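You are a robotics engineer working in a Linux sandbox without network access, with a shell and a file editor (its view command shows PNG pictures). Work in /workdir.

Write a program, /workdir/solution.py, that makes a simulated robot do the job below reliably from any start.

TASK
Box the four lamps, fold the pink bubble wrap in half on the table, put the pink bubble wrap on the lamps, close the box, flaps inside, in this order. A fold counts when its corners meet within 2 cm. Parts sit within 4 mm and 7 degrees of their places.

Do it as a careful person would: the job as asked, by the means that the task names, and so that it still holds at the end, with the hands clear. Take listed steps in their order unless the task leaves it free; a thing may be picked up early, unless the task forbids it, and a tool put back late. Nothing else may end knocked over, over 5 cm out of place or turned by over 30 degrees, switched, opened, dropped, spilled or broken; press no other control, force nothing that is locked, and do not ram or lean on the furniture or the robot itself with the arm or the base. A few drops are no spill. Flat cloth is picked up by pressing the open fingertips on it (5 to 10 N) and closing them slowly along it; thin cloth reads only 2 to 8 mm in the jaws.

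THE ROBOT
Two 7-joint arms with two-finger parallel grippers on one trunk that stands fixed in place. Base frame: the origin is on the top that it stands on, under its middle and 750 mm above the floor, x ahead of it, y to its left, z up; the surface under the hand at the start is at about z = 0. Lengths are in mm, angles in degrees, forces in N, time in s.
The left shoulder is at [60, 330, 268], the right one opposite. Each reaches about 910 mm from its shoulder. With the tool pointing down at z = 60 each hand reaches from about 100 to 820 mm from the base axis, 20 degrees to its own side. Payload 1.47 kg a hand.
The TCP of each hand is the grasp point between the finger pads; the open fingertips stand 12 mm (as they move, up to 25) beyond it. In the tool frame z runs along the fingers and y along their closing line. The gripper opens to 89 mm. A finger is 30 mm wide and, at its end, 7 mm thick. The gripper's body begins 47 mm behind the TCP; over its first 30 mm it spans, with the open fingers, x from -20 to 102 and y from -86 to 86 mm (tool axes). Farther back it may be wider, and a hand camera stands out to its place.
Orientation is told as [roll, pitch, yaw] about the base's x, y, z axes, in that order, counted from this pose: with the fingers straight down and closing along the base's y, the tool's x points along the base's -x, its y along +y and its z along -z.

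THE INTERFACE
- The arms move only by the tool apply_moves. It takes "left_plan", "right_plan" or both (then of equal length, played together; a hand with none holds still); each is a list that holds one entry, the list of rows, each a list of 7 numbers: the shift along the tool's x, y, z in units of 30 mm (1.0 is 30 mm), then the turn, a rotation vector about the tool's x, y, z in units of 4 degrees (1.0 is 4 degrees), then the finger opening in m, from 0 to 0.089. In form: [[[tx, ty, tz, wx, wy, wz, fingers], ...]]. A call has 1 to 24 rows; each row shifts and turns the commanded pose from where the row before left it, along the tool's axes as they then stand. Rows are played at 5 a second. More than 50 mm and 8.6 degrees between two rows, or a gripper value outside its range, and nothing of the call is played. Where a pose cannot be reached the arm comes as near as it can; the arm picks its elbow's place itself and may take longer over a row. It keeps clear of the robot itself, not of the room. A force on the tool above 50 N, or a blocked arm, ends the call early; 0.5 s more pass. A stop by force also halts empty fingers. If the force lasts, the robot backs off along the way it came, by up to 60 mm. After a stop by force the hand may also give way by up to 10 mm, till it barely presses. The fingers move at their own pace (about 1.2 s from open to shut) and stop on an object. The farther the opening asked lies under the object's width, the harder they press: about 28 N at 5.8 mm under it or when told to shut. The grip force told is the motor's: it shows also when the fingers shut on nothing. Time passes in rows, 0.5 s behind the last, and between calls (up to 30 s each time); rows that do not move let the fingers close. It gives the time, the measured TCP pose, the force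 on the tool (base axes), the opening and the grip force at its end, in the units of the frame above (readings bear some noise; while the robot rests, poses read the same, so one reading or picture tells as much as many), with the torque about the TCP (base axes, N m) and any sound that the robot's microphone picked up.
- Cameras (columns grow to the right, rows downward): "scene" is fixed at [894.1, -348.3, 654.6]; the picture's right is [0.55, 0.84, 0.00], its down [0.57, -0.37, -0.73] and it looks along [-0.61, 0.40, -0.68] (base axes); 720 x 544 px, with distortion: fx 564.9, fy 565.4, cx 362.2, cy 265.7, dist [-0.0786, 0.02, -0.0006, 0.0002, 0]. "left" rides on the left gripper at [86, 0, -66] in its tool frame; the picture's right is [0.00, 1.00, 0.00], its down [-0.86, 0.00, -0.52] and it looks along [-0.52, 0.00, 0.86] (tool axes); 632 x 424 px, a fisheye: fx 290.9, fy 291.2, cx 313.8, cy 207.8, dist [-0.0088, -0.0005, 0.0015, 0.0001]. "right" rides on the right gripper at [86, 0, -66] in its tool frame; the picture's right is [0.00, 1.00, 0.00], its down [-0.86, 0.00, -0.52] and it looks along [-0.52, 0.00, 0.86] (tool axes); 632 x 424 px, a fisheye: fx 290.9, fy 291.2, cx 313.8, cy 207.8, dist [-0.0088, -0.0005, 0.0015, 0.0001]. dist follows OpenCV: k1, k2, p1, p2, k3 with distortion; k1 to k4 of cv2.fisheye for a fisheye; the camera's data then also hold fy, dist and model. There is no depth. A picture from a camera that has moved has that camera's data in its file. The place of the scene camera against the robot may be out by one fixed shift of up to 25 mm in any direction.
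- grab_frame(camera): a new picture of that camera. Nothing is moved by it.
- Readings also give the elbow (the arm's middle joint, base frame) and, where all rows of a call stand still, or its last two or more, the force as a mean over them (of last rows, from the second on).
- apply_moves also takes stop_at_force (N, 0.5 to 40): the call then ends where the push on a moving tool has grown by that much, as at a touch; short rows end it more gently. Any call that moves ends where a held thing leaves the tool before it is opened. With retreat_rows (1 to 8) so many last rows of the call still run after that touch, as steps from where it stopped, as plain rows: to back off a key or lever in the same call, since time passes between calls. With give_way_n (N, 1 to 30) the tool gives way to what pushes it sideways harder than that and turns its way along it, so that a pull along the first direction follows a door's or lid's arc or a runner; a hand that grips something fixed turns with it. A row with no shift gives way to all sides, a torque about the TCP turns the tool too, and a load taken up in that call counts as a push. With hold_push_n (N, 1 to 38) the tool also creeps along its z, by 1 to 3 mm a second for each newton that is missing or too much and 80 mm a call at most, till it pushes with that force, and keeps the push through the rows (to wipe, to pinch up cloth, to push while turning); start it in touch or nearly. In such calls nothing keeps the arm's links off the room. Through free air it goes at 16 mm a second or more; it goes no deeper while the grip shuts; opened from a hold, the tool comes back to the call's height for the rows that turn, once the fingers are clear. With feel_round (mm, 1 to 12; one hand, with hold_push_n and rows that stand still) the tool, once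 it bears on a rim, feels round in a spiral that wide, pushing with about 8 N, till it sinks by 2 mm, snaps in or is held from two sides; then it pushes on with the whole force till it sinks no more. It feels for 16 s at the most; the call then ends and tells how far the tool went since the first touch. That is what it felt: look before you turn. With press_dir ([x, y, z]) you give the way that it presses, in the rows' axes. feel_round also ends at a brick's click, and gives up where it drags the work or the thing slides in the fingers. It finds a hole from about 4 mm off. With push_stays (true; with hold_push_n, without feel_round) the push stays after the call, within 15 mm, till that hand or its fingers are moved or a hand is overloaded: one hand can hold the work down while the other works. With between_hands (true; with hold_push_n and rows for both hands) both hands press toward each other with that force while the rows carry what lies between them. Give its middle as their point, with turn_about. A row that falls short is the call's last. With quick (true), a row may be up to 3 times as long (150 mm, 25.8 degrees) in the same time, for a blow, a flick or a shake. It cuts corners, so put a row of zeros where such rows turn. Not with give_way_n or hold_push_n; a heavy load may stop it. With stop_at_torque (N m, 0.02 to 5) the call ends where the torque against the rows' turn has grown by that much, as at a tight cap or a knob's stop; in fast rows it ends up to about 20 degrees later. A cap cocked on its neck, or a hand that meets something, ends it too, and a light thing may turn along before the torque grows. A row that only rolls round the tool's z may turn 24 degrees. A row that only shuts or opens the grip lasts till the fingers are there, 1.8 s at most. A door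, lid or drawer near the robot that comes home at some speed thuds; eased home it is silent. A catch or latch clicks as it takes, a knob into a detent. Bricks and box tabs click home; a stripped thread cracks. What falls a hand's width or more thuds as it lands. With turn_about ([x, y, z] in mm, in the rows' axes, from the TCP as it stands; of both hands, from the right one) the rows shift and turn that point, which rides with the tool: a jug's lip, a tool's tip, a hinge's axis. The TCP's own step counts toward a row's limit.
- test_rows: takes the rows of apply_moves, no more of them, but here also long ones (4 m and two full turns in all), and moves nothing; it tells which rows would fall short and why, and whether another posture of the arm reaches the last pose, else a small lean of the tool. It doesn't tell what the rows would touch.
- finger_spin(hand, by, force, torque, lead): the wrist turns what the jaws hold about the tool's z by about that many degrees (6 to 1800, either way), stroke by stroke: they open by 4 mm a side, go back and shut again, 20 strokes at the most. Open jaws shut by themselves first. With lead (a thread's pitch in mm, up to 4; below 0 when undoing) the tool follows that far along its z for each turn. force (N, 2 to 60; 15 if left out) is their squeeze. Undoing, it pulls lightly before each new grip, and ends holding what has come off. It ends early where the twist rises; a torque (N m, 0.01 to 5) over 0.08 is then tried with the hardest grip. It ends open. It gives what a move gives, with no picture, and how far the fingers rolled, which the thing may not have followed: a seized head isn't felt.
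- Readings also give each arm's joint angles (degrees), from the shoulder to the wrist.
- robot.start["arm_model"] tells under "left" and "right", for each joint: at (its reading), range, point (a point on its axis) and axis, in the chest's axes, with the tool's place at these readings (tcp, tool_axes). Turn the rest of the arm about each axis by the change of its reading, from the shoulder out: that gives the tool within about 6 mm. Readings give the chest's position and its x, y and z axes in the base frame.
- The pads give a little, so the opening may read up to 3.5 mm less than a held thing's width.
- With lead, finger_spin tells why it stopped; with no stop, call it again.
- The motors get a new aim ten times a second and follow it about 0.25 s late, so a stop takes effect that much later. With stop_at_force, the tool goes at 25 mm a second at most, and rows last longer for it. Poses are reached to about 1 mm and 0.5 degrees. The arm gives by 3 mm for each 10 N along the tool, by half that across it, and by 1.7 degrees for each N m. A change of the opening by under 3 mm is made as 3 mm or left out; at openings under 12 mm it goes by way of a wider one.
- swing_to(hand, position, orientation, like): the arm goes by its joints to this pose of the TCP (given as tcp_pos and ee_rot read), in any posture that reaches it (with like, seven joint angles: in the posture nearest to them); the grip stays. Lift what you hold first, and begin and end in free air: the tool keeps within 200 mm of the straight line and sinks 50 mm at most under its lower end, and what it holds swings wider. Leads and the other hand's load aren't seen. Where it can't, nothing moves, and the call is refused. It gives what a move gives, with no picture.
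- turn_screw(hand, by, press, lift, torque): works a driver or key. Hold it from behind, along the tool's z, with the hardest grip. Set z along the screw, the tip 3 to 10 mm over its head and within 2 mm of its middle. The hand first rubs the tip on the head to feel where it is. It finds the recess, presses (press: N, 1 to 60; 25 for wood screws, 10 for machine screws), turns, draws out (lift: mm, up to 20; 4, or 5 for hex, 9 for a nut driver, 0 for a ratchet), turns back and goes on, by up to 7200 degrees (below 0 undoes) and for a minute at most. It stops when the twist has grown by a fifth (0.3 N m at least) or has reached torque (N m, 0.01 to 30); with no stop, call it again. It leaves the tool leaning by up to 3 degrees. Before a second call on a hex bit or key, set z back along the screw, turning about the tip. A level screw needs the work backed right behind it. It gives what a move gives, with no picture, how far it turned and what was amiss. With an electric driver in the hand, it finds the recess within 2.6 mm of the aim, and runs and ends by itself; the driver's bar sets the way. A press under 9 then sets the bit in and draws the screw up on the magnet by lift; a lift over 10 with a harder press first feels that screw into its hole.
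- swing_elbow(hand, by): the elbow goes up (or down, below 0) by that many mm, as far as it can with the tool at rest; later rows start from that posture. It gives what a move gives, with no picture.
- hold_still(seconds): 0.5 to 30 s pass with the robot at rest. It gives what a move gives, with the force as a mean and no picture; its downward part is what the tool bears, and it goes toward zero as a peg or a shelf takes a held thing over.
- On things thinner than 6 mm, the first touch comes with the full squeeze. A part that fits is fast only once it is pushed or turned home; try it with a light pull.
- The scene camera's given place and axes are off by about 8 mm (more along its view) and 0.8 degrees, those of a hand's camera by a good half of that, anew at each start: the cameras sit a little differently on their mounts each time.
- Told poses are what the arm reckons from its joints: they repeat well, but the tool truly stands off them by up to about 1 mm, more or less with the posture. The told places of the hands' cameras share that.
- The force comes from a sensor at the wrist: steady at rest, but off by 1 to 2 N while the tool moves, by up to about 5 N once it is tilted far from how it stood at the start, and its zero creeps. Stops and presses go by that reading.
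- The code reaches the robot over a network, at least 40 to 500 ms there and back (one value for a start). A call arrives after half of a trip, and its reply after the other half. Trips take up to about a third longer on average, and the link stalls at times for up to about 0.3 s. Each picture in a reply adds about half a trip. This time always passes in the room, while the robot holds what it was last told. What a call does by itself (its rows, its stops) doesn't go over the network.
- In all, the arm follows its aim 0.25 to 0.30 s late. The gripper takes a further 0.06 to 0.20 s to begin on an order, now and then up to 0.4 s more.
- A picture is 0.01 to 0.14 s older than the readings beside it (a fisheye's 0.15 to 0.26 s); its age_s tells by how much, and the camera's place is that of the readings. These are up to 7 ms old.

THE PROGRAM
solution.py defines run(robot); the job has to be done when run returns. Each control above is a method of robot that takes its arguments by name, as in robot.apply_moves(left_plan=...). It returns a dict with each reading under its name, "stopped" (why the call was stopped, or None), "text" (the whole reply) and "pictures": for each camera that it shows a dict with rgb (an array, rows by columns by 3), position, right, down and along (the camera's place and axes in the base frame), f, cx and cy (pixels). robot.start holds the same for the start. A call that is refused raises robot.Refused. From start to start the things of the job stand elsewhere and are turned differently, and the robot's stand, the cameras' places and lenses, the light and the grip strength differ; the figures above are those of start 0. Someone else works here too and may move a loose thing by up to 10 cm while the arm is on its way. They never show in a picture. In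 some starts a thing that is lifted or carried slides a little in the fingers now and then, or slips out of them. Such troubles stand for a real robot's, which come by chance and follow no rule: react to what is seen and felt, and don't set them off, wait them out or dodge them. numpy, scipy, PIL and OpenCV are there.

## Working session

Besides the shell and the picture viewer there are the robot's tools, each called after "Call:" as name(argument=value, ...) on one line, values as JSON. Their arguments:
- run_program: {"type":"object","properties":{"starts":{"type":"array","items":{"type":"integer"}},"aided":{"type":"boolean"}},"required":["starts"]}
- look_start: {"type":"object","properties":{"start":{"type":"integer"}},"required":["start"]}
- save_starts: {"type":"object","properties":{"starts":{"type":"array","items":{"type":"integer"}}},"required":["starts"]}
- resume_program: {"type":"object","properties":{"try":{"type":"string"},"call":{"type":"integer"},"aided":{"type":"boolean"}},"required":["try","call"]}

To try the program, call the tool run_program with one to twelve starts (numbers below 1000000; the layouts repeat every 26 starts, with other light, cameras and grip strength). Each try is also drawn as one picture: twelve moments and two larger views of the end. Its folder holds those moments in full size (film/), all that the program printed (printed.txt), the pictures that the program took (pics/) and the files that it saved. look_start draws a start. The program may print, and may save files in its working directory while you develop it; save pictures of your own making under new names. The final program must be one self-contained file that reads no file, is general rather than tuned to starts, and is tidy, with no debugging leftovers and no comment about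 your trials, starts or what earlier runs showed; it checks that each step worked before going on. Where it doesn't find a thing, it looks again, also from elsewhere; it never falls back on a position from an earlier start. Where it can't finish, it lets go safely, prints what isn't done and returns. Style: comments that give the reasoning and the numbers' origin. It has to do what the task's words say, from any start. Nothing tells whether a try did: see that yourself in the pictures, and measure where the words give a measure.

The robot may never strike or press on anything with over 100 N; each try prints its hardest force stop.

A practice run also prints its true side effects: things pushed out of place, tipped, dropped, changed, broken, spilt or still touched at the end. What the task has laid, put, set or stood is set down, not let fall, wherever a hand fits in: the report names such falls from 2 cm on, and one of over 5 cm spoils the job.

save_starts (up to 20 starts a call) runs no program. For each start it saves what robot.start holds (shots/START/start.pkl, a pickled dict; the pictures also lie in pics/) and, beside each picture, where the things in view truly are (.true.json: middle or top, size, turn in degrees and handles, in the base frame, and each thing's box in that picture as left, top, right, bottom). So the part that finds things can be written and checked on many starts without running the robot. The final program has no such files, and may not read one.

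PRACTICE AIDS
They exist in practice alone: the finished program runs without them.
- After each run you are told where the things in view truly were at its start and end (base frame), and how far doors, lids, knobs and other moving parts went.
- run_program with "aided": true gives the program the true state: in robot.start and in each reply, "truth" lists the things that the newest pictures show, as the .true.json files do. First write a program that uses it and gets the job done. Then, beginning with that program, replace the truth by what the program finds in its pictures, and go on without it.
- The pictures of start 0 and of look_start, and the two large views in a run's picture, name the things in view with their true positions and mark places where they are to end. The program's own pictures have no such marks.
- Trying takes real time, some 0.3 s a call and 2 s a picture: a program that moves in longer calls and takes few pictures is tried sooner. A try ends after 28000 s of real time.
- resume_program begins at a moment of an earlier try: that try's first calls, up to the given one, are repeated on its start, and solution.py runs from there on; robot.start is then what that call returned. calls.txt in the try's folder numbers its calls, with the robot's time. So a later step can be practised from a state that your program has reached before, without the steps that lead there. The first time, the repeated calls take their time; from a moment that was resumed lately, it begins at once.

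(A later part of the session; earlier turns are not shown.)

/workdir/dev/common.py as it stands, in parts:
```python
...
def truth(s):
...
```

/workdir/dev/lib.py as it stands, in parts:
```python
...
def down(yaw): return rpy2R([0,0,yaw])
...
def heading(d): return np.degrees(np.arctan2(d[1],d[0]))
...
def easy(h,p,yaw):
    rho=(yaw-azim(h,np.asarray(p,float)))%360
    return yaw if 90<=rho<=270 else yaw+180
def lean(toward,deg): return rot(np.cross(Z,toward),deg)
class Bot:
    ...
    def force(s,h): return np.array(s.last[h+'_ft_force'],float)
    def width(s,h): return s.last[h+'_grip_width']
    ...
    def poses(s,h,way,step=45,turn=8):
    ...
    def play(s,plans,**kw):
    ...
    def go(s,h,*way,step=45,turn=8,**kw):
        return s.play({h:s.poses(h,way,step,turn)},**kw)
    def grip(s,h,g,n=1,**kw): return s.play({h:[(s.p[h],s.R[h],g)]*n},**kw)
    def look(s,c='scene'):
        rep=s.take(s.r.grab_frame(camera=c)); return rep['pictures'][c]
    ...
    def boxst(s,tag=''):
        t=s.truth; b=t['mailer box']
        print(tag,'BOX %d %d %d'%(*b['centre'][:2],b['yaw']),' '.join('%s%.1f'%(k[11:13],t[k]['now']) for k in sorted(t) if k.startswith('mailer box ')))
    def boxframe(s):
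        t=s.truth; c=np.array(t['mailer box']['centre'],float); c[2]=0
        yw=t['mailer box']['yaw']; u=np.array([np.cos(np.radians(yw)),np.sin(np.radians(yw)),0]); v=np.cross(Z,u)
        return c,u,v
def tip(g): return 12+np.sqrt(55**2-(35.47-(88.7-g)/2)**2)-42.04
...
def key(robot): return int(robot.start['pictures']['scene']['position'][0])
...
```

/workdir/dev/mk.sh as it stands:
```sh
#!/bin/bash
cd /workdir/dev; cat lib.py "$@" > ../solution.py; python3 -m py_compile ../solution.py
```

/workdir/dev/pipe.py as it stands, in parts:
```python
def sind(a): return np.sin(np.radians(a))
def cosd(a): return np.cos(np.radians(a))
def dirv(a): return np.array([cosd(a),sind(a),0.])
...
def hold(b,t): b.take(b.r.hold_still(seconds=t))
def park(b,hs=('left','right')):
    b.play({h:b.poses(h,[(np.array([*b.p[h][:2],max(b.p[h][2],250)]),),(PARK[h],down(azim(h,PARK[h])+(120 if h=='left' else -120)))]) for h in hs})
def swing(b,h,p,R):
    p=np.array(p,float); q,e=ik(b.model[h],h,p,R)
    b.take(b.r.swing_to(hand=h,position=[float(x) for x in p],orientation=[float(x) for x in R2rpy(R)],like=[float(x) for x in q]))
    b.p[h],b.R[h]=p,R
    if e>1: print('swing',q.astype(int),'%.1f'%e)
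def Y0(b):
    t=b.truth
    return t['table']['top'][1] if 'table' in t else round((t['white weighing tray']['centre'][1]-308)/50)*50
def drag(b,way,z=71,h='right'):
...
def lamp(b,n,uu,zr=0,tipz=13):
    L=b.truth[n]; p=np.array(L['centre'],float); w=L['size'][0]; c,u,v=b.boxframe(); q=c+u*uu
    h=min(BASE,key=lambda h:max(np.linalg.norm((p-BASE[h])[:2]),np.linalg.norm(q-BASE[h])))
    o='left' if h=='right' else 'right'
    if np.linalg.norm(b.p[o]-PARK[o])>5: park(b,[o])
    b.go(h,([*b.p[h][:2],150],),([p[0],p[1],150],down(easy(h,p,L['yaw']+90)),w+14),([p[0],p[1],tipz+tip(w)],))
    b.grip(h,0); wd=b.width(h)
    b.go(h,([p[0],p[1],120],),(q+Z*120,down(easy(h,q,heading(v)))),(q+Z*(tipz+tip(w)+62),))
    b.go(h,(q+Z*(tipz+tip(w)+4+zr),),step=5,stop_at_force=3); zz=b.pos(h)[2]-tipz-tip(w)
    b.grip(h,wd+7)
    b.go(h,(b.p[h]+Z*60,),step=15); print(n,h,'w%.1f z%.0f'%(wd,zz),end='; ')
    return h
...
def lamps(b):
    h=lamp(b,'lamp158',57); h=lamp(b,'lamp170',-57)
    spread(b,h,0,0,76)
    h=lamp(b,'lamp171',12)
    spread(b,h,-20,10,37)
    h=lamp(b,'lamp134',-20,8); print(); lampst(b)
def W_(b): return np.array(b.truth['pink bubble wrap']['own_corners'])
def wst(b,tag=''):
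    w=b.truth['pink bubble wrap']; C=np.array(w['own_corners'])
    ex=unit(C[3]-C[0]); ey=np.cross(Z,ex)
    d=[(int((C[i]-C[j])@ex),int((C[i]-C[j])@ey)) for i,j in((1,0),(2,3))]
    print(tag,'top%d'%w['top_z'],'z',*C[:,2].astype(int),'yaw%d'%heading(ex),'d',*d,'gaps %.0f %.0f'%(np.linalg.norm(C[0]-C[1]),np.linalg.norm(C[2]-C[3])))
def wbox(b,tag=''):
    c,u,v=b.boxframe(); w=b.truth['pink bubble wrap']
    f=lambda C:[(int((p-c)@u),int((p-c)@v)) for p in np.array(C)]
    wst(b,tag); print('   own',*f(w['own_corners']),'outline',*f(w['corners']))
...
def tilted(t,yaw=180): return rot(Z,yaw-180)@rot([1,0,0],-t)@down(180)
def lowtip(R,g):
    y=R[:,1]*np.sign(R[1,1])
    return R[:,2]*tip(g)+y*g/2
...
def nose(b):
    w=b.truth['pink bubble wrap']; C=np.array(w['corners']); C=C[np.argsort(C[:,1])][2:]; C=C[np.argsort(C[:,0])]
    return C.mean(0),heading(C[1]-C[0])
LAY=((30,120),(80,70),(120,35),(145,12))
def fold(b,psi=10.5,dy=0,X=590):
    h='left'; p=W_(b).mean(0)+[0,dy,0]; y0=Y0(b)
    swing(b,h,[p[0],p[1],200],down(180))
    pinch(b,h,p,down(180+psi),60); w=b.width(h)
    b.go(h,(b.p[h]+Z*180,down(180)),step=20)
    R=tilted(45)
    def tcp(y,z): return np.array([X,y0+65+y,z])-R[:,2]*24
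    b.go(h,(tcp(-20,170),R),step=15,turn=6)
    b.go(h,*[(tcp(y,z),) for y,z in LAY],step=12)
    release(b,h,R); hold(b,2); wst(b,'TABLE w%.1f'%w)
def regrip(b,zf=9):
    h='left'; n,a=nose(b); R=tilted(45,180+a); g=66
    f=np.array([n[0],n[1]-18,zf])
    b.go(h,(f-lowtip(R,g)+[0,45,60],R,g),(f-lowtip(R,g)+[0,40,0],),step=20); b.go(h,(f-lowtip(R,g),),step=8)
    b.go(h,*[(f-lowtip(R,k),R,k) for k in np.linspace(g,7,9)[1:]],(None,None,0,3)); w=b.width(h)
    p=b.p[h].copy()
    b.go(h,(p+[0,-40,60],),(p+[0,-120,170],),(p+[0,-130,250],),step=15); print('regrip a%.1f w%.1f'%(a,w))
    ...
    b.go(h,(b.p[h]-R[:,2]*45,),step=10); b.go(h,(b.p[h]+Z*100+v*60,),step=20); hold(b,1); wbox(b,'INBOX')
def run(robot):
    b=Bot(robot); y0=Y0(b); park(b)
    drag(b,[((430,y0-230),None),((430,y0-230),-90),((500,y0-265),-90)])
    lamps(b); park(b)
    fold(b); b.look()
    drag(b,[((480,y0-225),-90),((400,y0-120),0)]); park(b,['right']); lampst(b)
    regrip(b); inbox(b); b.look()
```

View /workdir/dev/a.png

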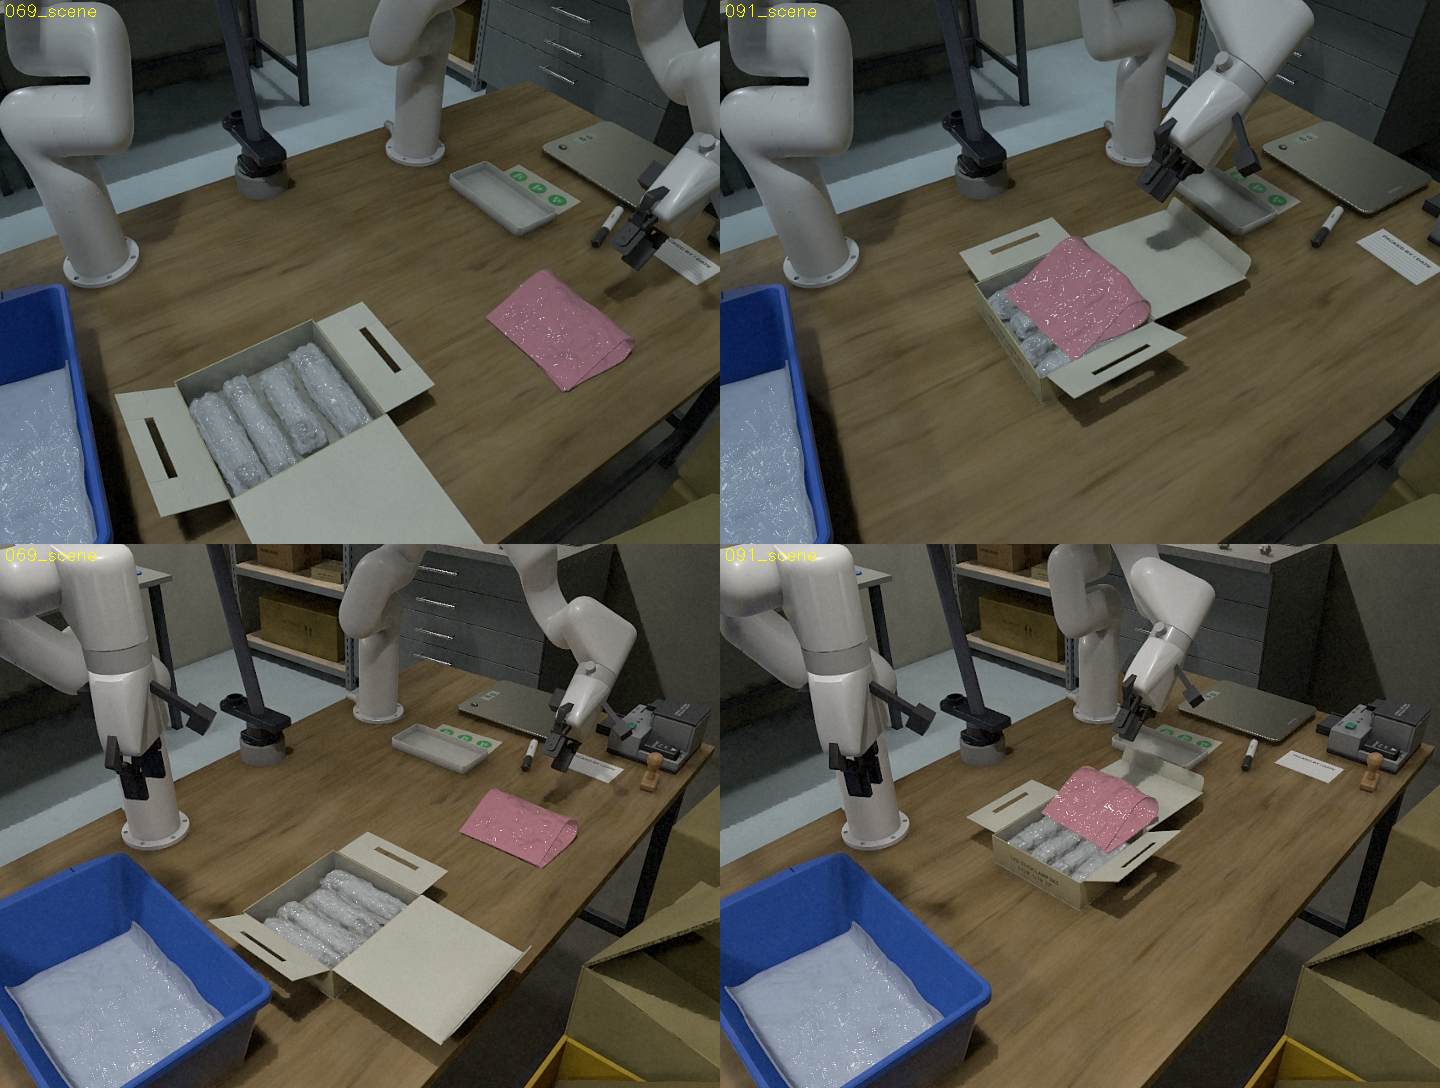

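```bash
cd /workdir/dev; python3 - <<'EOF'
s=open('pipe.py').read()
s=s[:s.index('def run(robot)')]
s=s.replace("b.go(h,([*b.p[h][:2],150],),([p[0],p[1],150],down","b.go(h,([*b.p[h][:2],max(b.p[h][2],150)],),([p[0],p[1],170],down")
open('pipe.py','w').write(s)
EOF
cat > e20.py <<'EOF'
def squeeze(b,n,h,full):
    L=b.truth[n]; p=np.array(L['centre'],float); w=L['size'][0]
    b.go(h,([p[0],p[1],170],down(easy(h,p,L['yaw']+90)),w+14),([p[0],p[1],13+tip(w)],)); out=[]
    for g in [w+1,w-2.1,w-5.2,w-8.3]+([w-11.4,0] if full else []):
        b.grip(h,g); hold(b,1); out.append('%.0f:%.1f/%.0f'%(g,b.width(h),b.last[h+'_grasp_force']))
    f0=b.force(h); b.go(h,(b.p[h]+Z*15,)); hold(b,1); print(n,*out,'F',b.force(h)-f0); b.go(h,(b.p[h]-Z*15,)); b.grip(h,w+14); b.go(h,(b.p[h]+Z*150,))
def relay(b,gg,zf=9,ins=18):
    h='left'; n,a=nose(b); R=tilted(45,180+a); g=66
    f=np.array([n[0],n[1]-ins,zf])
    b.go(h,(f-lowtip(R,g)+[0,45,60],R,g),(f-lowtip(R,g)+[0,40,0],),step=20); b.go(h,(f-lowtip(R,g),),step=8)
    b.go(h,*[(f-lowtip(R,k),R,k) for k in np.linspace(g,max(gg,7),9)[1:]],(None,None,gg,3)); w=b.width(h); gf=b.last[h+'_grasp_force']
    p=b.p[h].copy()
    b.go(h,(p+[0,-40,60],),(p+[0,-120,170],),step=15); z=b.truth['pink bubble wrap']['top_z']
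    b.go(h,*[(p+[0,y-145,z-12],) for y,z in LAY],step=12)
    b.go(h,*[(f-lowtip(R,k),R,k) for k in np.linspace(max(gg,7),70,7)[1:]])
    b.go(h,(b.p[h]+[0,25,8],),(b.p[h]+[0,45,80],),step=12); hold(b,1); wst(b,'AGAIN g%d w%.1f f%.0f z%d'%(gg,w,gf,z))
def run(robot):
    b=Bot(robot); k=key(robot)
    b.go('right',([330,-300,300],down(0)))
    if k in(413,796):
        squeeze(b,'lamp171','left',0); squeeze(b,'lamp134','left',0); squeeze(b,'lamp170','left',1)
    fold(b,psi=12.5,X=W_(b).mean(0)[0])
    for gg in (18,13,0): relay(b,gg)
EOF
./mk.sh pipe.py e20.py
```

```text
(no output)
```

Call:
run_program(starts=[6,20,9,22,24], aided=true)

```text
start 6: the program ran to its end; ended at 194 s after 82 calls; force stops 0; side effects: none; picture: runs/037_start6/film.png
truly, at the start (base frame, mm): mailer box middle [287.0, -130.0, 30.0], turned -87.0 degrees; long wrapped lamp middle [317.0, 308.0, 21.0], turned -89.0 degrees; short wrapped lamp middle [278.0, 231.0, 21.0], turned -91.0 degrees; long wrapped lamp middle [316.0, 160.0, 21.0], turned -85.0 degrees; long wrapped lamp middle [346.0, 66.0, 21.0], turned -69.0 degrees; pink bubble wrap middle [540.0, 165.0, 2.0], its own corners [[458.0, 320.0, 2.0], [458.0, 10.0, 3.0], [622.0, 10.0, 2.0], [622.0, 320.0, 2.0]], 100% lying open; table top [350.0, 100.0, 0.0], turned -90.0 degrees; lamps top [287.0, -130.0, 45.0], turned -87.0 degrees; mailer box lid middle [467.0, -121.0, 60.0], turned to 180.9 degrees (shut 0.0, open 180.0); mailer box tuck flap middle [560.0, -116.0, 74.0], turned to 68.0 degrees (shut 90.0, open 0.0); mailer box left flap middle [283.0, 7.0, 58.0], turned to 180.1 degrees (shut 0.0, open 180.0); white weighing tray middle [295.0, 408.0, 13.0], turned -90.0 degrees;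 mailer box right flap middle [296.0, -262.0, 76.0], turned to 152.1 degrees (shut 0.0, open 180.0); green pass sticker middle [350.0, 509.0, 1.0], turned -70.0 degrees; green pass sticker middle [300.0, 505.0, 1.0], turned -80.0 degrees; sticker sheet middle [300.0, 505.0, 0.0], turned -86.0 degrees
truly, at the end (base frame, mm): mailer box middle [287.0, -130.0, 30.0], turned -87.0 degrees; long wrapped lamp middle [317.0, 309.0, 21.0], turned -87.0 degrees; short wrapped lamp middle [278.0, 231.0, 21.0], turned -93.0 degrees; long wrapped lamp middle [317.0, 160.0, 21.0], turned -87.0 degrees; long wrapped lamp middle [346.0, 66.0, 21.0], turned -69.0 degrees; pink bubble wrap middle [540.0, 243.0, 15.0], its own corners [[475.0, 169.0, 2.0], [457.0, 168.0, 7.0], [620.0, 193.0, 7.0], [639.0, 182.0, 2.0]], 49% lying open; table top [350.0, 100.0, 0.0], turned -90.0 degrees; lamps top [287.0, -130.0, 45.0], turned -87.0 degrees; mailer box right flap middle [296.0, -262.0, 76.0], turned to 152.1 degrees (shut 0.0, open 180.0); marker pen middle [460.0, 520.0, 9.0], turned -70.0 degrees; white weighing tray middle [295.0, 408.0, 13.0], turned -90.0 degrees; packing card middle [580.0, 570.0, 1.0], turned -2.0 degrees; green pass sticker middle [350.0, 509.0, 1.0], turned -70.0 degrees; blue bin middle [400.0, -482.0, 65.0], turned -96.0 degrees; green pass sticker middle [300.0, 505.0, 1.0], turned -80.0 degrees; sticker sheet middle [300.0, 505.0, 0.0], turned -86.0 degrees
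truly, parts that move: mailer box lid turns from 0 (shut) to 180 (open) degrees: 180.9 at the start, 180.9 to 180.9 on the way, 180.9 at the end; mailer box tuck flap turns from 90 (shut) to 0 (open) degrees: 68 at the start, 68 to 68 on the way, 68 at the end; mailer box left flap turns from 0 (shut) to 180 (open) degrees: 180.1 at the start, 180.1 to 180.1 on the way, 180.1 at the end; mailer box right flap turns from 0 (shut) to 180 (open) degrees: 152.1 at the start, 152.1 to 152.1 on the way, 152.1 at the end
lamp171 41:40.9/0 38:38.1/0 35:36.4/4 32:35.6/13 F [ 0.5  0.  -0.8]
lamp134 45:44.8/0 42:42.0/0 39:40.3/6 36:40.0/14 F [ 0.   0.  -0.9]
lamp170 52:52.1/0 49:49.3/0 46:47.9/6 43:47.6/14 40:45.9/17 0:44.8/24 F [ 1.2 -0.2 -3.5]
TABLE w7.3 top45 z 2 2 5 2 yaw-1 d (-8, -12) (-8, -4) gaps 15 10
AGAIN g18 w15.7 f0 z201 top42 z 2 4 7 2 yaw0 d (-12, -8) (-12, 1) gaps 15 13
AGAIN g13 w12.3 f0 z202 top41 z 2 6 7 2 yaw1 d (-11, -4) (-11, 10) gaps 13 16
AGAIN g0 w7.3 f18 z195 top41 z 2 7 7 2 yaw4 d (-18, 0) (-18, 12) gaps 19 23

start 20: the program ran to its end; ended at 171 s after 82 calls; force stops 0; side effects: none; picture: runs/037_start20/film.png
truly, at the start (base frame, mm): mailer box middle [243.0, -55.0, 30.0], turned -100.0 degrees; long wrapped lamp middle [299.0, 357.0, 21.0], turned -93.0 degrees; short wrapped lamp middle [244.0, 281.0, 21.0], turned -97.0 degrees; long wrapped lamp middle [304.0, 208.0, 21.0], turned -91.0 degrees; long wrapped lamp middle [299.0, 113.0, 21.0], turned -85.0 degrees; pink bubble wrap middle [490.0, 215.0, 2.0], its own corners [[408.0, 370.0, 2.0], [408.0, 60.0, 3.0], [573.0, 60.0, 2.0], [573.0, 370.0, 2.0]], 100% lying open; table top [300.0, 150.0, 0.0], turned -90.0 degrees; lamps top [243.0, -55.0, 45.0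], turned -100.0 degrees; mailer box left flap middle [269.0, 80.0, 58.0], turned to 180.1 degrees (shut 0.0, open 180.0); mailer box lid middle [421.0, -85.0, 60.0], turned to 180.9 degrees (shut 0.0, open 180.0); mailer box tuck flap middle [513.0, -101.0, 74.0], turned to 68.0 degrees (shut 90.0, open 0.0); marker pen middle [410.0, 570.0, 9.0], turned -70.0 degrees; green pass sticker middle [300.0, 558.0, 1.0], turned -70.0 degrees; white weighing tray middle [245.0, 458.0, 13.0], turned -90.0 degrees; green pass sticker middle [250.0, 555.0, 1.0], turned -80.0 degrees; sticker sheet middle [250.0, 555.0, 0.0], turned -86.0 degrees
truly, at the end (base frame, mm): mailer box middle [243.0, -55.0, 30.0], turned -100.0 degrees; long wrapped lamp middle [300.0, 356.0, 21.0], turned -91.0 degrees; short wrapped lamp middle [244.0, 280.0, 21.0], turned -98.0 degrees; long wrapped lamp middle [304.0, 208.0, 21.0], turned -93.0 degrees; long wrapped lamp middle [299.0, 113.0, 21.0], turned -85.0 degrees; pink bubble wrap middle [490.0, 295.0, 15.0], its own corners [[413.0, 228.0, 2.0], [409.0, 223.0, 6.0], [573.0, 241.0, 7.0], [578.0, 226.0, 2.0]], 47% lying open; table top [300.0, 150.0, 0.0], turned -90.0 degrees; lamps top [243.0, -55.0, 45.0], turned -100.0 degrees; marker pen middle [410.0, 570.0, 9.0], turned -70.0 degrees; mailer box right flap middle [223.0, -186.0, 76.0], turned to 152.1 degrees (shut 0.0, open 180.0); blue bin middle [349.0, -432.0, 65.0], turned -96.0 degrees; white weighing tray middle [245.0, 458.0, 13.0], turned -90.0 degrees; packing card middle [530.0, 620.0, 1.0], turned -2.0 degrees; green pass sticker middle [300.0, 558.0, 1.0], turned -70.0 degrees; large bubble wrap sheet middle [361.0, -434.0, 24.0], its own corners [[235.0, -323.0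, 43.0], [206.0, -514.0, 37.0], [499.0, -544.0, 39.0], [509.0, -352.0, 39.0]], 89% lying open; small bubble wrap sheet middle [367.0, -434.0, 15.0], its own corners [[231.0, -335.0, 15.0], [215.0, -506.0, 15.0], [503.0, -534.0, 14.0], [520.0, -362.0, 15.0]], 100% lying open
truly, parts that move: mailer box left flap turns from 0 (shut) to 180 (open) degrees: 180.1 at the start, 180.1 to 180.1 on the way, 180.1 at the end; mailer box lid turns from 0 (shut) to 180 (open) degrees: 180.9 at the start, 180.9 to 180.9 on the way, 180.9 at the end; mailer box tuck flap turns from 90 (shut) to 0 (open) degrees: 68 at the start, 68 to 68 on the way, 68 at the end; mailer box right flap turns from 0 (shut) to 180 (open) degrees: 152.1 at the start, 152.1 to 152.1 on the way, 152.1 at the end
lamp171 41:40.8/0 38:37.6/0 35:36.0/6 32:35.6/14 F [ 0.   0.1 -0.7]
lamp134 45:44.9/0 42:41.6/0 39:40.4/6 36:40.0/14 F [ 0.  -0.1 -1.2]
lamp170 52:52.0/0 49:49.7/1 46:48.4/7 43:48.0/16 40:46.0/22 0:44.9/24 F [ 0.5  0.2 -4. ]
TABLE w7.2 top44 z 2 2 5 2 yaw-1 d (-5, -14) (-5, -6) gaps 15 9
AGAIN g18 w18.5 f0 z206 top43 z 2 3 7 2 yaw-2 d (-2, -11) (-4, 1) gaps 11 7
AGAIN g13 w9.6 f2 z201 top40 z 2 7 7 2 yaw-1 d (0, 0) (0, 23) gaps 5 25
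AGAIN g0 w6.8 f28 z195 top40 z 2 6 7 2 yaw0 d (-3, -5) (-5, 14) gaps 8 17

start 9: the program ran to its end; ended at 104 s after 35 calls; force stops 0; side effects: none; picture: runs/037_start9/film.png
truly, at the start (base frame, mm): mailer box middle [296.0, -216.0, 30.0], turned -95.0 degrees; long wrapped lamp middle [280.0, 202.0, 21.0], turned -91.0 degrees; short wrapped lamp middle [310.0, 130.0, 21.0], turned -88.0 degrees; long wrapped lamp middle [307.0, 63.0, 21.0], turned -88.0 degrees; long wrapped lamp middle [345.0, -4.0, 21.0], turned -88.0 degrees; pink bubble wrap middle [540.0, 65.0, 2.0], its own corners [[458.0, 220.0, 2.0], [457.0, -90.0, 3.0], [622.0, -90.0, 2.0], [623.0, 220.0, 2.0]], 100% lying open; table top [350.0, 0.0, 0.0], turned -90.0 degrees; lamps top [296.0, -216.0, 45.0], turned -95.0 degrees; mailer box lid middle [475.0, -233.0, 60.0], turned to 180.9 degrees (shut 0.0, open 180.0); mailer box left flap middle [311.0, -80.0, 58.0], turned to 180.1 degrees (shut 0.0, open 180.0); mailer box tuck flap middle [568.0, -241.0, 74.0], turned to 68.0 degrees (shut 90.0, open 0.0); mailer box right flap middle [286.0, -349.0, 76.0], turned to 152.1 degrees (shut 0.0, open 180.0); white weighing tray middle [295.0, 308.0, 13.0], turned -90.0 degrees; green pass sticker middle [350.0, 408.0, 1.0], turned -70.0 degrees; green pass sticker middle [300.0, 405.0, 1.0], turned -80.0 degrees; sticker sheet middle [300.0, 405.0, 0.0], turned -86.0 degrees
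truly, at the end (base frame, mm): mailer box middle [296.0, -216.0, 30.0], turned -95.0 degrees; long wrapped lamp middle [280.0, 202.0, 21.0], turned -91.0 degrees; short wrapped lamp middle [310.0, 130.0, 21.0], turned -88.0 degrees; long wrapped lamp middle [307.0, 63.0, 21.0], turned -88.0 degrees; long wrapped lamp middle [345.0, -4.0, 21.0], turned -88.0 degrees; pink bubble wrap middle [541.0, 148.0, 15.0], its own corners [[476.0, 72.0, 2.0], [466.0, 68.0, 7.0], [626.0, 108.0, 7.0], [640.0, 88.0, 2.0]], 49% lying open; table top [350.0, 0.0, 0.0], turned -90.0 degrees; lamps top [296.0, -216.0, 45.0], turned -95.0 degrees; mailer box right flap middle [286.0, -349.0, 76.0], turned to 152.1 degrees (shut 0.0, open 180.0); marker pen middle [460.0, 420.0, 9.0], turned -70.0 degrees; white weighing tray middle [295.0, 308.0, 13.0], turned -90.0 degrees; packing card middle [580.0, 470.0, 1.0], turned -2.0 degrees; mailer box lid middle [475.0, -233.0, 60.0], turned to 180.9 degrees (shut 0.0, open 180.0); green pass sticker middle [350.0, 408.0, 1.0], turned -70.0 degrees; green pass sticker middle [300.0, 405.0, 1.0], turned -80.0 degrees; sticker sheet middle [300.0, 405.0, 0.0], turned -86.0 degrees
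truly, parts that move: mailer box lid turns from 0 (shut) to 180 (open) degrees: 180.9 at the start, 180.9 to 180.9 on the way, 180.9 at the end; mailer box left flap turns from 0 (shut) to 180 (open) degrees: 180.1 at the start, 180.1 to 180.1 on the way, 180.1 at the end; mailer box tuck flap turns from 90 (shut) to 0 (open) degrees: 68 at the start, 68 to 68 on the way, 68 at the end; mailer box right flap turns from 0 (shut) to 180 (open) degrees: 152.1 at the start, 152.1 to 152.1 on the way, 152.1 at the end
TABLE w8.4 top46 z 2 2 5 2 yaw0 d (-10, -12) (-10, -6) gaps 16 13
AGAIN g18 w18.4 f0 z204 top44 z 2 2 6 2 yaw0 d (-12, -12) (-13, -4) gaps 18 14
AGAIN g13 w12.8 f0 z203 top42 z 2 4 7 2 yaw2 d (-9, -7) (-10, 10) gaps 12 16
AGAIN g0 w7.2 f21 z201 top39 z 2 7 7 2 yaw5 d (-10, -3) (-11, 21) gaps 12 25

start 22: the program ran to its end; ended at 100 s after 35 calls; force stops 0; side effects: none; picture: runs/037_start22/film.png
truly, at the start (base frame, mm): mailer box middle [385.0, -196.0, 30.0], turned -95.0 degrees; long wrapped lamp middle [351.0, 259.0, 21.0], turned -84.0 degrees; short wrapped lamp middle [349.0, 186.0, 21.0], turned -89.0 degrees; long wrapped lamp middle [318.0, 110.0, 21.0], turned -87.0 degrees; long wrapped lamp middle [247.0, 6.0, 21.0], turned -68.0 degrees; pink bubble wrap middle [540.0, 115.0, 2.0], its own corners [[458.0, 270.0, 2.0], [458.0, -40.0, 3.0], [622.0, -40.0, 2.0], [622.0, 270.0, 2.0]], 100% lying open; table top [350.0, 50.0, 0.0], turned -90.0 degrees; lamps top [385.0, -196.0, 45.0], turned -95.0 degrees; mailer box left flap middle [399.0, -60.0, 58.0], turned to 180.1 degrees (shut 0.0, open 180.0); mailer box lid middle [564.0, -212.0, 60.0], turned to 180.9 degrees (shut 0.0, open 180.0); mailer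 box tuck flap middle [657.0, -219.0, 74.0], turned to 68.0 degrees (shut 90.0, open 0.0); white weighing tray middle [295.0, 358.0, 13.0], turned -90.0 degrees; mailer box right flap middle [376.0, -329.0, 76.0], turned to 152.1 degrees (shut 0.0, open 180.0); marker pen middle [460.0, 470.0, 9.0], turned -70.0 degrees; green pass sticker middle [350.0, 459.0, 1.0], turned -70.0 degrees; green pass sticker middle [300.0, 455.0, 1.0], turned -80.0 degrees
truly, at the end (base frame, mm): mailer box middle [385.0, -196.0, 30.0], turned -95.0 degrees; long wrapped lamp middle [351.0, 259.0, 21.0], turned -84.0 degrees; short wrapped lamp middle [349.0, 186.0, 21.0], turned -89.0 degrees; long wrapped lamp middle [318.0, 110.0, 21.0], turned -87.0 degrees; long wrapped lamp middle [247.0, 6.0, 21.0], turned -68.0 degrees; pink bubble wrap middle [541.0, 200.0, 15.0], its own corners [[474.0, 125.0, 2.0], [460.0, 126.0, 7.0], [623.0, 154.0, 7.0], [638.0, 136.0, 2.0]], 49% lying open; table top [350.0, 50.0, 0.0], turned -90.0 degrees; lamps top [385.0, -196.0, 45.0], turned -95.0 degrees; mailer box right flap middle [376.0, -329.0, 76.0], turned to 152.1 degrees (shut 0.0, open 180.0); marker pen middle [460.0, 470.0, 9.0], turned -70.0 degrees; packing card middle [580.0, 520.0, 1.0], turned -2.0 degrees; white weighing tray middle [295.0, 358.0, 13.0], turned -90.0 degrees; green pass sticker middle [350.0, 459.0, 1.0], turned -70.0 degrees; rubber stamp middle [710.0, 530.0, 39.0], turned -80.0 degrees; green pass sticker middle [300.0, 455.0, 1.0], turned -80.0 degrees; sticker sheet middle [300.0, 455.0, 0.0], turned -86.0 degrees
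truly, parts that move: mailer box left flap turns from 0 (shut) to 180 (open) degrees: 180.1 at the start, 180.1 to 180.1 on the way, 180.1 at the end; mailer box lid turns from 0 (shut) to 180 (open) degrees: 180.9 at the start, 180.9 to 180.9 on the way, 180.9 at the end; mailer box tuck flap turns from 90 (shut) to 0 (open) degrees: 68 at the start, 68 to 68 on the way, 68 at the end; mailer box right flap turns from 0 (shut) to 180 (open) degrees: 152.1 at the start, 152.1 to 152.1 on the way, 152.1 at the end
TABLE w7.2 top45 z 2 2 2 2 yaw1 d (-13, -12) (-13, -11) gaps 18 18
AGAIN g18 w17.6 f0 z206 top43 z 2 6 7 2 yaw3 d (-13, -4) (-14, 0) gaps 14 15
AGAIN g13 w12.0 f0 z202 top41 z 2 6 7 2 yaw3 d (-7, -4) (-9, 12) gaps 9 16
AGAIN g0 w7.2 f23 z193 top40 z 2 7 7 2 yaw3 d (-13, 1) (-13, 18) gaps 15 24

start 24: the program ran to its end; ended at 109 s after 35 calls; force stops 0; side effects: none; picture: runs/037_start24/film.png
truly, at the start (base frame, mm): mailer box middle [333.0, -185.0, 30.0], turned -94.0 degrees; long wrapped lamp middle [291.0, 263.0, 21.0], turned -88.0 degrees; short wrapped lamp middle [287.0, 175.0, 21.0], turned -91.0 degrees; long wrapped lamp middle [346.0, 112.0, 21.0], turned -93.0 degrees; long wrapped lamp middle [351.0, 9.0, 21.0], turned -119.0 degrees; pink bubble wrap middle [540.0, 115.0, 2.0], its own corners [[458.0, 270.0, 2.0], [458.0, -40.0, 3.0], [622.0, -40.0, 2.0], [623.0, 270.0, 2.0]], 100% lying open; table top [350.0, 50.0, 0.0], turned -90.0 degrees; lamps top [333.0, -185.0, 45.0], turned -94.0 degrees; mailer box lid middle [513.0, -197.0, 60.0], turned to 180.9 degrees (shut 0.0, open 180.0); mailer box left flap middle [345.0, -49.0, 58.0], turned to 180.1 degrees (shut 0.0, open 180.0); mailer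 box tuck flap middle [606.0, -203.0, 74.0], turned to 68.0 degrees (shut 90.0, open 0.0); mailer box right flap middle [327.0, -318.0, 76.0], turned to 152.1 degrees (shut 0.0, open 180.0); white weighing tray middle [295.0, 358.0, 13.0], turned -90.0 degrees; green pass sticker middle [350.0, 458.0, 1.0], turned -70.0 degrees; marker pen middle [460.0, 470.0, 9.0], turned -70.0 degrees; green pass sticker middle [300.0, 455.0, 1.0], turned -80.0 degrees
truly, at the end (base frame, mm): mailer box middle [333.0, -185.0, 30.0], turned -94.0 degrees; long wrapped lamp middle [291.0, 263.0, 21.0], turned -88.0 degrees; short wrapped lamp middle [287.0, 175.0, 21.0], turned -91.0 degrees; long wrapped lamp middle [346.0, 112.0, 21.0], turned -93.0 degrees; long wrapped lamp middle [351.0, 9.0, 21.0], turned -119.0 degrees; pink bubble wrap middle [540.0, 203.0, 15.0], its own corners [[466.0, 130.0, 2.0], [460.0, 134.0, 7.0], [623.0, 160.0, 7.0], [631.0, 132.0, 2.0]], 49% lying open; table top [350.0, 50.0, 0.0], turned -90.0 degrees; lamps top [333.0, -185.0, 45.0], turned -94.0 degrees; mailer box right flap middle [327.0, -318.0, 76.0], turned to 152.1 degrees (shut 0.0, open 180.0); marker pen middle [460.0, 470.0, 9.0], turned -70.0 degrees; packing card middle [580.0, 520.0, 1.0], turned -2.0 degrees; white weighing tray middle [295.0, 358.0, 13.0], turned -90.0 degrees; green pass sticker middle [350.0, 458.0, 1.0], turned -70.0 degrees; mailer box lid middle [513.0, -197.0, 60.0], turned to 180.9 degrees (shut 0.0, open 180.0); rubber stamp middle [710.0, 530.0, 39.0], turned -80.0 degrees; green pass sticker middle [300.0, 455.0, 1.0], turned -80.0 degrees
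truly, parts that move: mailer box lid turns from 0 (shut) to 180 (open) degrees: 180.9 at the start, 180.9 to 180.9 on the way, 180.9 at the end; mailer box left flap turns from 0 (shut) to 180 (open) degrees: 180.1 at the start, 180.1 to 180.1 on the way, 180.1 at the end; mailer box tuck flap turns from 90 (shut) to 0 (open) degrees: 68 at the start, 68 to 68 on the way, 68 at the end; mailer box right flap turns from 0 (shut) to 180 (open) degrees: 152.1 at the start, 152.1 to 152.1 on the way, 152.1 at the end
TABLE w7.1 top45 z 2 2 6 2 yaw-3 d (-5, -12) (-5, -2) gaps 13 7
AGAIN g18 w17.9 f0 z202 top43 z 2 7 7 2 yaw-1 d (-3, -3) (-4, 13) gaps 7 15
AGAIN g13 w12.4 f0 z200 top41 z 2 7 7 2 yaw0 d (-5, 0) (-6, 22) gaps 7 24
AGAIN g0 w7.1 f21 z193 top39 z 2 7 7 2 yaw0 d (-5, 4) (-7, 28) gaps 9 30
```

```bash
cd /workdir/dev; python3 - <<'EOF'
s=open('pipe.py').read()
s=s.replace("b.grip(h,0); wd=b.width(h)\n    b.go(h,([p[0],p[1],120],),","b.go(h,(None,None,w+1,2),(None,None,w-8,3),(None,None,w-8,1)); wd=b.width(h)\n    b.go(h,([p[0],p[1],120],None,None,3),")
s=s.replace("def fold(b,psi=10.5","def fold(b,psi=11.7")
a=s.index('def regrip(')
s=s[:a]+'''def regrip(b,zf=9,gg=19):
    h='left'; n,a=nose(b); R=tilted(45,180+a); g=66
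    f=np.array([n[0],n[1]-18,zf])
    b.go(h,(f-lowtip(R,g)+[0,45,60],R,g),(f-lowtip(R,g)+[0,40,0],),step=20); b.go(h,(f-lowtip(R,g),),step=8)
    b.go(h,*[(f-lowtip(R,k),R,k) for k in np.linspace(g,gg,9)[1:]],(None,None,gg,3)); w=b.width(h)
    p=b.p[h].copy()
    b.go(h,(p+[0,-40,60],),(p+[0,-120,170],),(p+[0,-130,250],),step=15); print('regrip a%.1f w%.1f'%(a,w))
def inbox(b,vend=50,zend=56,gg=19):
    h='left'; c,u,v=b.boxframe(); R=tilted(45,180+heading(u))
    def tcp(y,z): return c+v*(y-145+vend)+Z*(z-12+zend)-lowtip(R,gg)
    b.go(h,(tcp(-20,215),R),step=20); hold(b,1)
    b.go(h,(tcp(-20,170),),*[(tcp(y,z),) for y,z in LAY],step=12); wst(b,'laid')
    f=b.p[h]+lowtip(R,gg)
    b.go(h,*[(f-lowtip(R,k),R,k) for k in np.linspace(gg,70,7)[1:]])
    b.go(h,(b.p[h]+v*25+Z*10,),(b.p[h]+v*45+Z*30,),step=10); b.go(h,(b.p[h]+Z*100+v*30,),step=20); hold(b,1); wbox(b,'INBOX')
def flap(b,sg,first,t=3):
    h='right'; c,u,v=b.boxframe(); a=heading(u)-30*sg
    R=lean(dirv(a-90),45)@down(a+180)
    at=lambda uu,z: c+u*sg*uu-v*62+Z*z-R[:,2]*tip(0)
    if first: swing(b,h,at(205,190),R)
    b.go(h,(at(205,170),R,0),(at(205,16),)); b.go(h,(at(152,16),),(at(150,70),),(at(138,103),),(at(100,112),),(at(68,102),),(at(52,80),),step=14)
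    b.go(h,(at(48,66),),step=5); hold(b,t); f=b.force(h); b.boxst('flap %s'%f)
    b.go(h,(at(52,85),),(at(70,125),),(at(70,170),),step=20)
def lidpts(b):
    c,u,v=b.boxframe(); H=c+v*91+Z*62
    e=lambda th:-v*cosd(th)+Z*sind(th)
    return c,u,v,H,e
def lidrod(b,ll=40,r=153):
    c,u,v,H,e=lidpts(b)
    RL=lean(v,ll)@down(heading(u)+180)
    zt=RL[:,2]; nr=-e(ll)
    def at(th):
        n=-e(th-90)
        if th>90+ll:
            t=H+e(th)*176+nr*10; t=t+zt*min(176-r,(t[2]-8)/-zt[2])
        else: t=H+e(th)*r+n*(7*abs(n@RL[:,1])+1.5)
        return t-zt*tip(0)
    return RL,at
def lower(b,thold=10):
    c,u,v,H,e=lidpts(b)
    RR=lean(-v,45)@down(heading(v))
    low=lambda R,g: (R[:,2]*tip(g)+R[:,0]*15*np.sign(-R[2,0]))
    g=80; q=c-v*72-low(RR,g); RL,at=lidrod(b); zt=RL[:,2]
    p=at(195)
    swing(b,'right',q+Z*190,RR); swing(b,'left',p+v*60+Z*170,RL)
    b.play({'right':b.poses('right',[(q+Z*115,None,g)]),'left':b.poses('left',[(p+v*25-zt*100,None,0),(p+v*25,None,0,5),(p,None,0,2)])}); b.boxst('ready'); wst(b)
    b.go('right',(q+Z*68,),step=12); b.go('right',(q+Z*58,),step=3); hold(b,thold); b.boxst('held %s'%b.force('right')); wst(b)
    b.go('left',*[(at(t),) for t in np.linspace(195,35,22)[1:]],step=25); b.boxst('lid35')
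    b.go('right',(b.p['right']+Z*6,),(b.p['right']+Z*8-v*60,),step=15)
    RL,at=lidrod(b)
    b.go('left',*[(at(t),) for t in (28,20,14,11.5)]); b.boxst('lid11 %s'%b.force('left'))
def tuck(b,t1=30,t2=40):
    c,u,v,H,e=lidpts(b); RR=lean(-v,55)@down(heading(v)); g=80
    lead=RR[:,2]*tip(g)+RR[:,0]*15*np.sign(RR[2,0])
    Q=lambda vv,z: c+v*vv+Z*z-lead
    p=b.p['left'].copy(); RL=b.R['left']
    b.go('right',(Q(-135,106),RR))
    b.go('left',(p-Z*22,),step=6)
    b.go('left',(p-Z*40,),step=2,stop_at_force=2); b.boxst('flat %s'%b.force('left')); hold(b,t1)
    b.go('left',(p,),step=12); b.boxst('bent')
    R=[(Q(a,z),RR,g) for a,z in ((-110,106),(-104,103),(-102,95),(-99,88),(-94,81),(-89,76),(-84,73),(-84,73),(-84,73),(-84,73),(-105,73),(-125,73),(-125,73))]
    L=[(p-Z*a,RL,0) for a in (0,0,0,0,0,0,0,5,12,16,22,28,32)]
    b.play({'right':R,'left':L}); b.boxst('in %s'%b.force('left')); p=b.p['left'].copy()
    for t in (t2/2,t2/2): hold(b,t)
    b.go('left',(p+Z*28,),step=1.5); b.go('left',(p+Z*90,)); b.boxst('free')
    hold(b,15); b.boxst('later')
    if 'pink bubble wrap' in b.truth: wbox(b,'END')
'''
open('pipe.py','w').write(s)
EOF
cat > e21.py <<'EOF'
def run(robot):
    b=Bot(robot); y0=Y0(b); park(b)
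    drag(b,[((430,y0-230),None),((430,y0-230),-90),((500,y0-265),-90)])
    lamps(b); park(b)
    fold(b)
    drag(b,[((480,y0-225),-90),((400,y0-120),0)]); park(b,['right'])
    regrip(b); inbox(b); b.look(); park(b,['left'])
    flap(b,-1,True); flap(b,1,False); b.look(); wbox(b,'FLAPS')
    lower(b); tuck(b); b.look()
EOF
./mk.sh pipe.py e21.py
```

```text
(no output)
```

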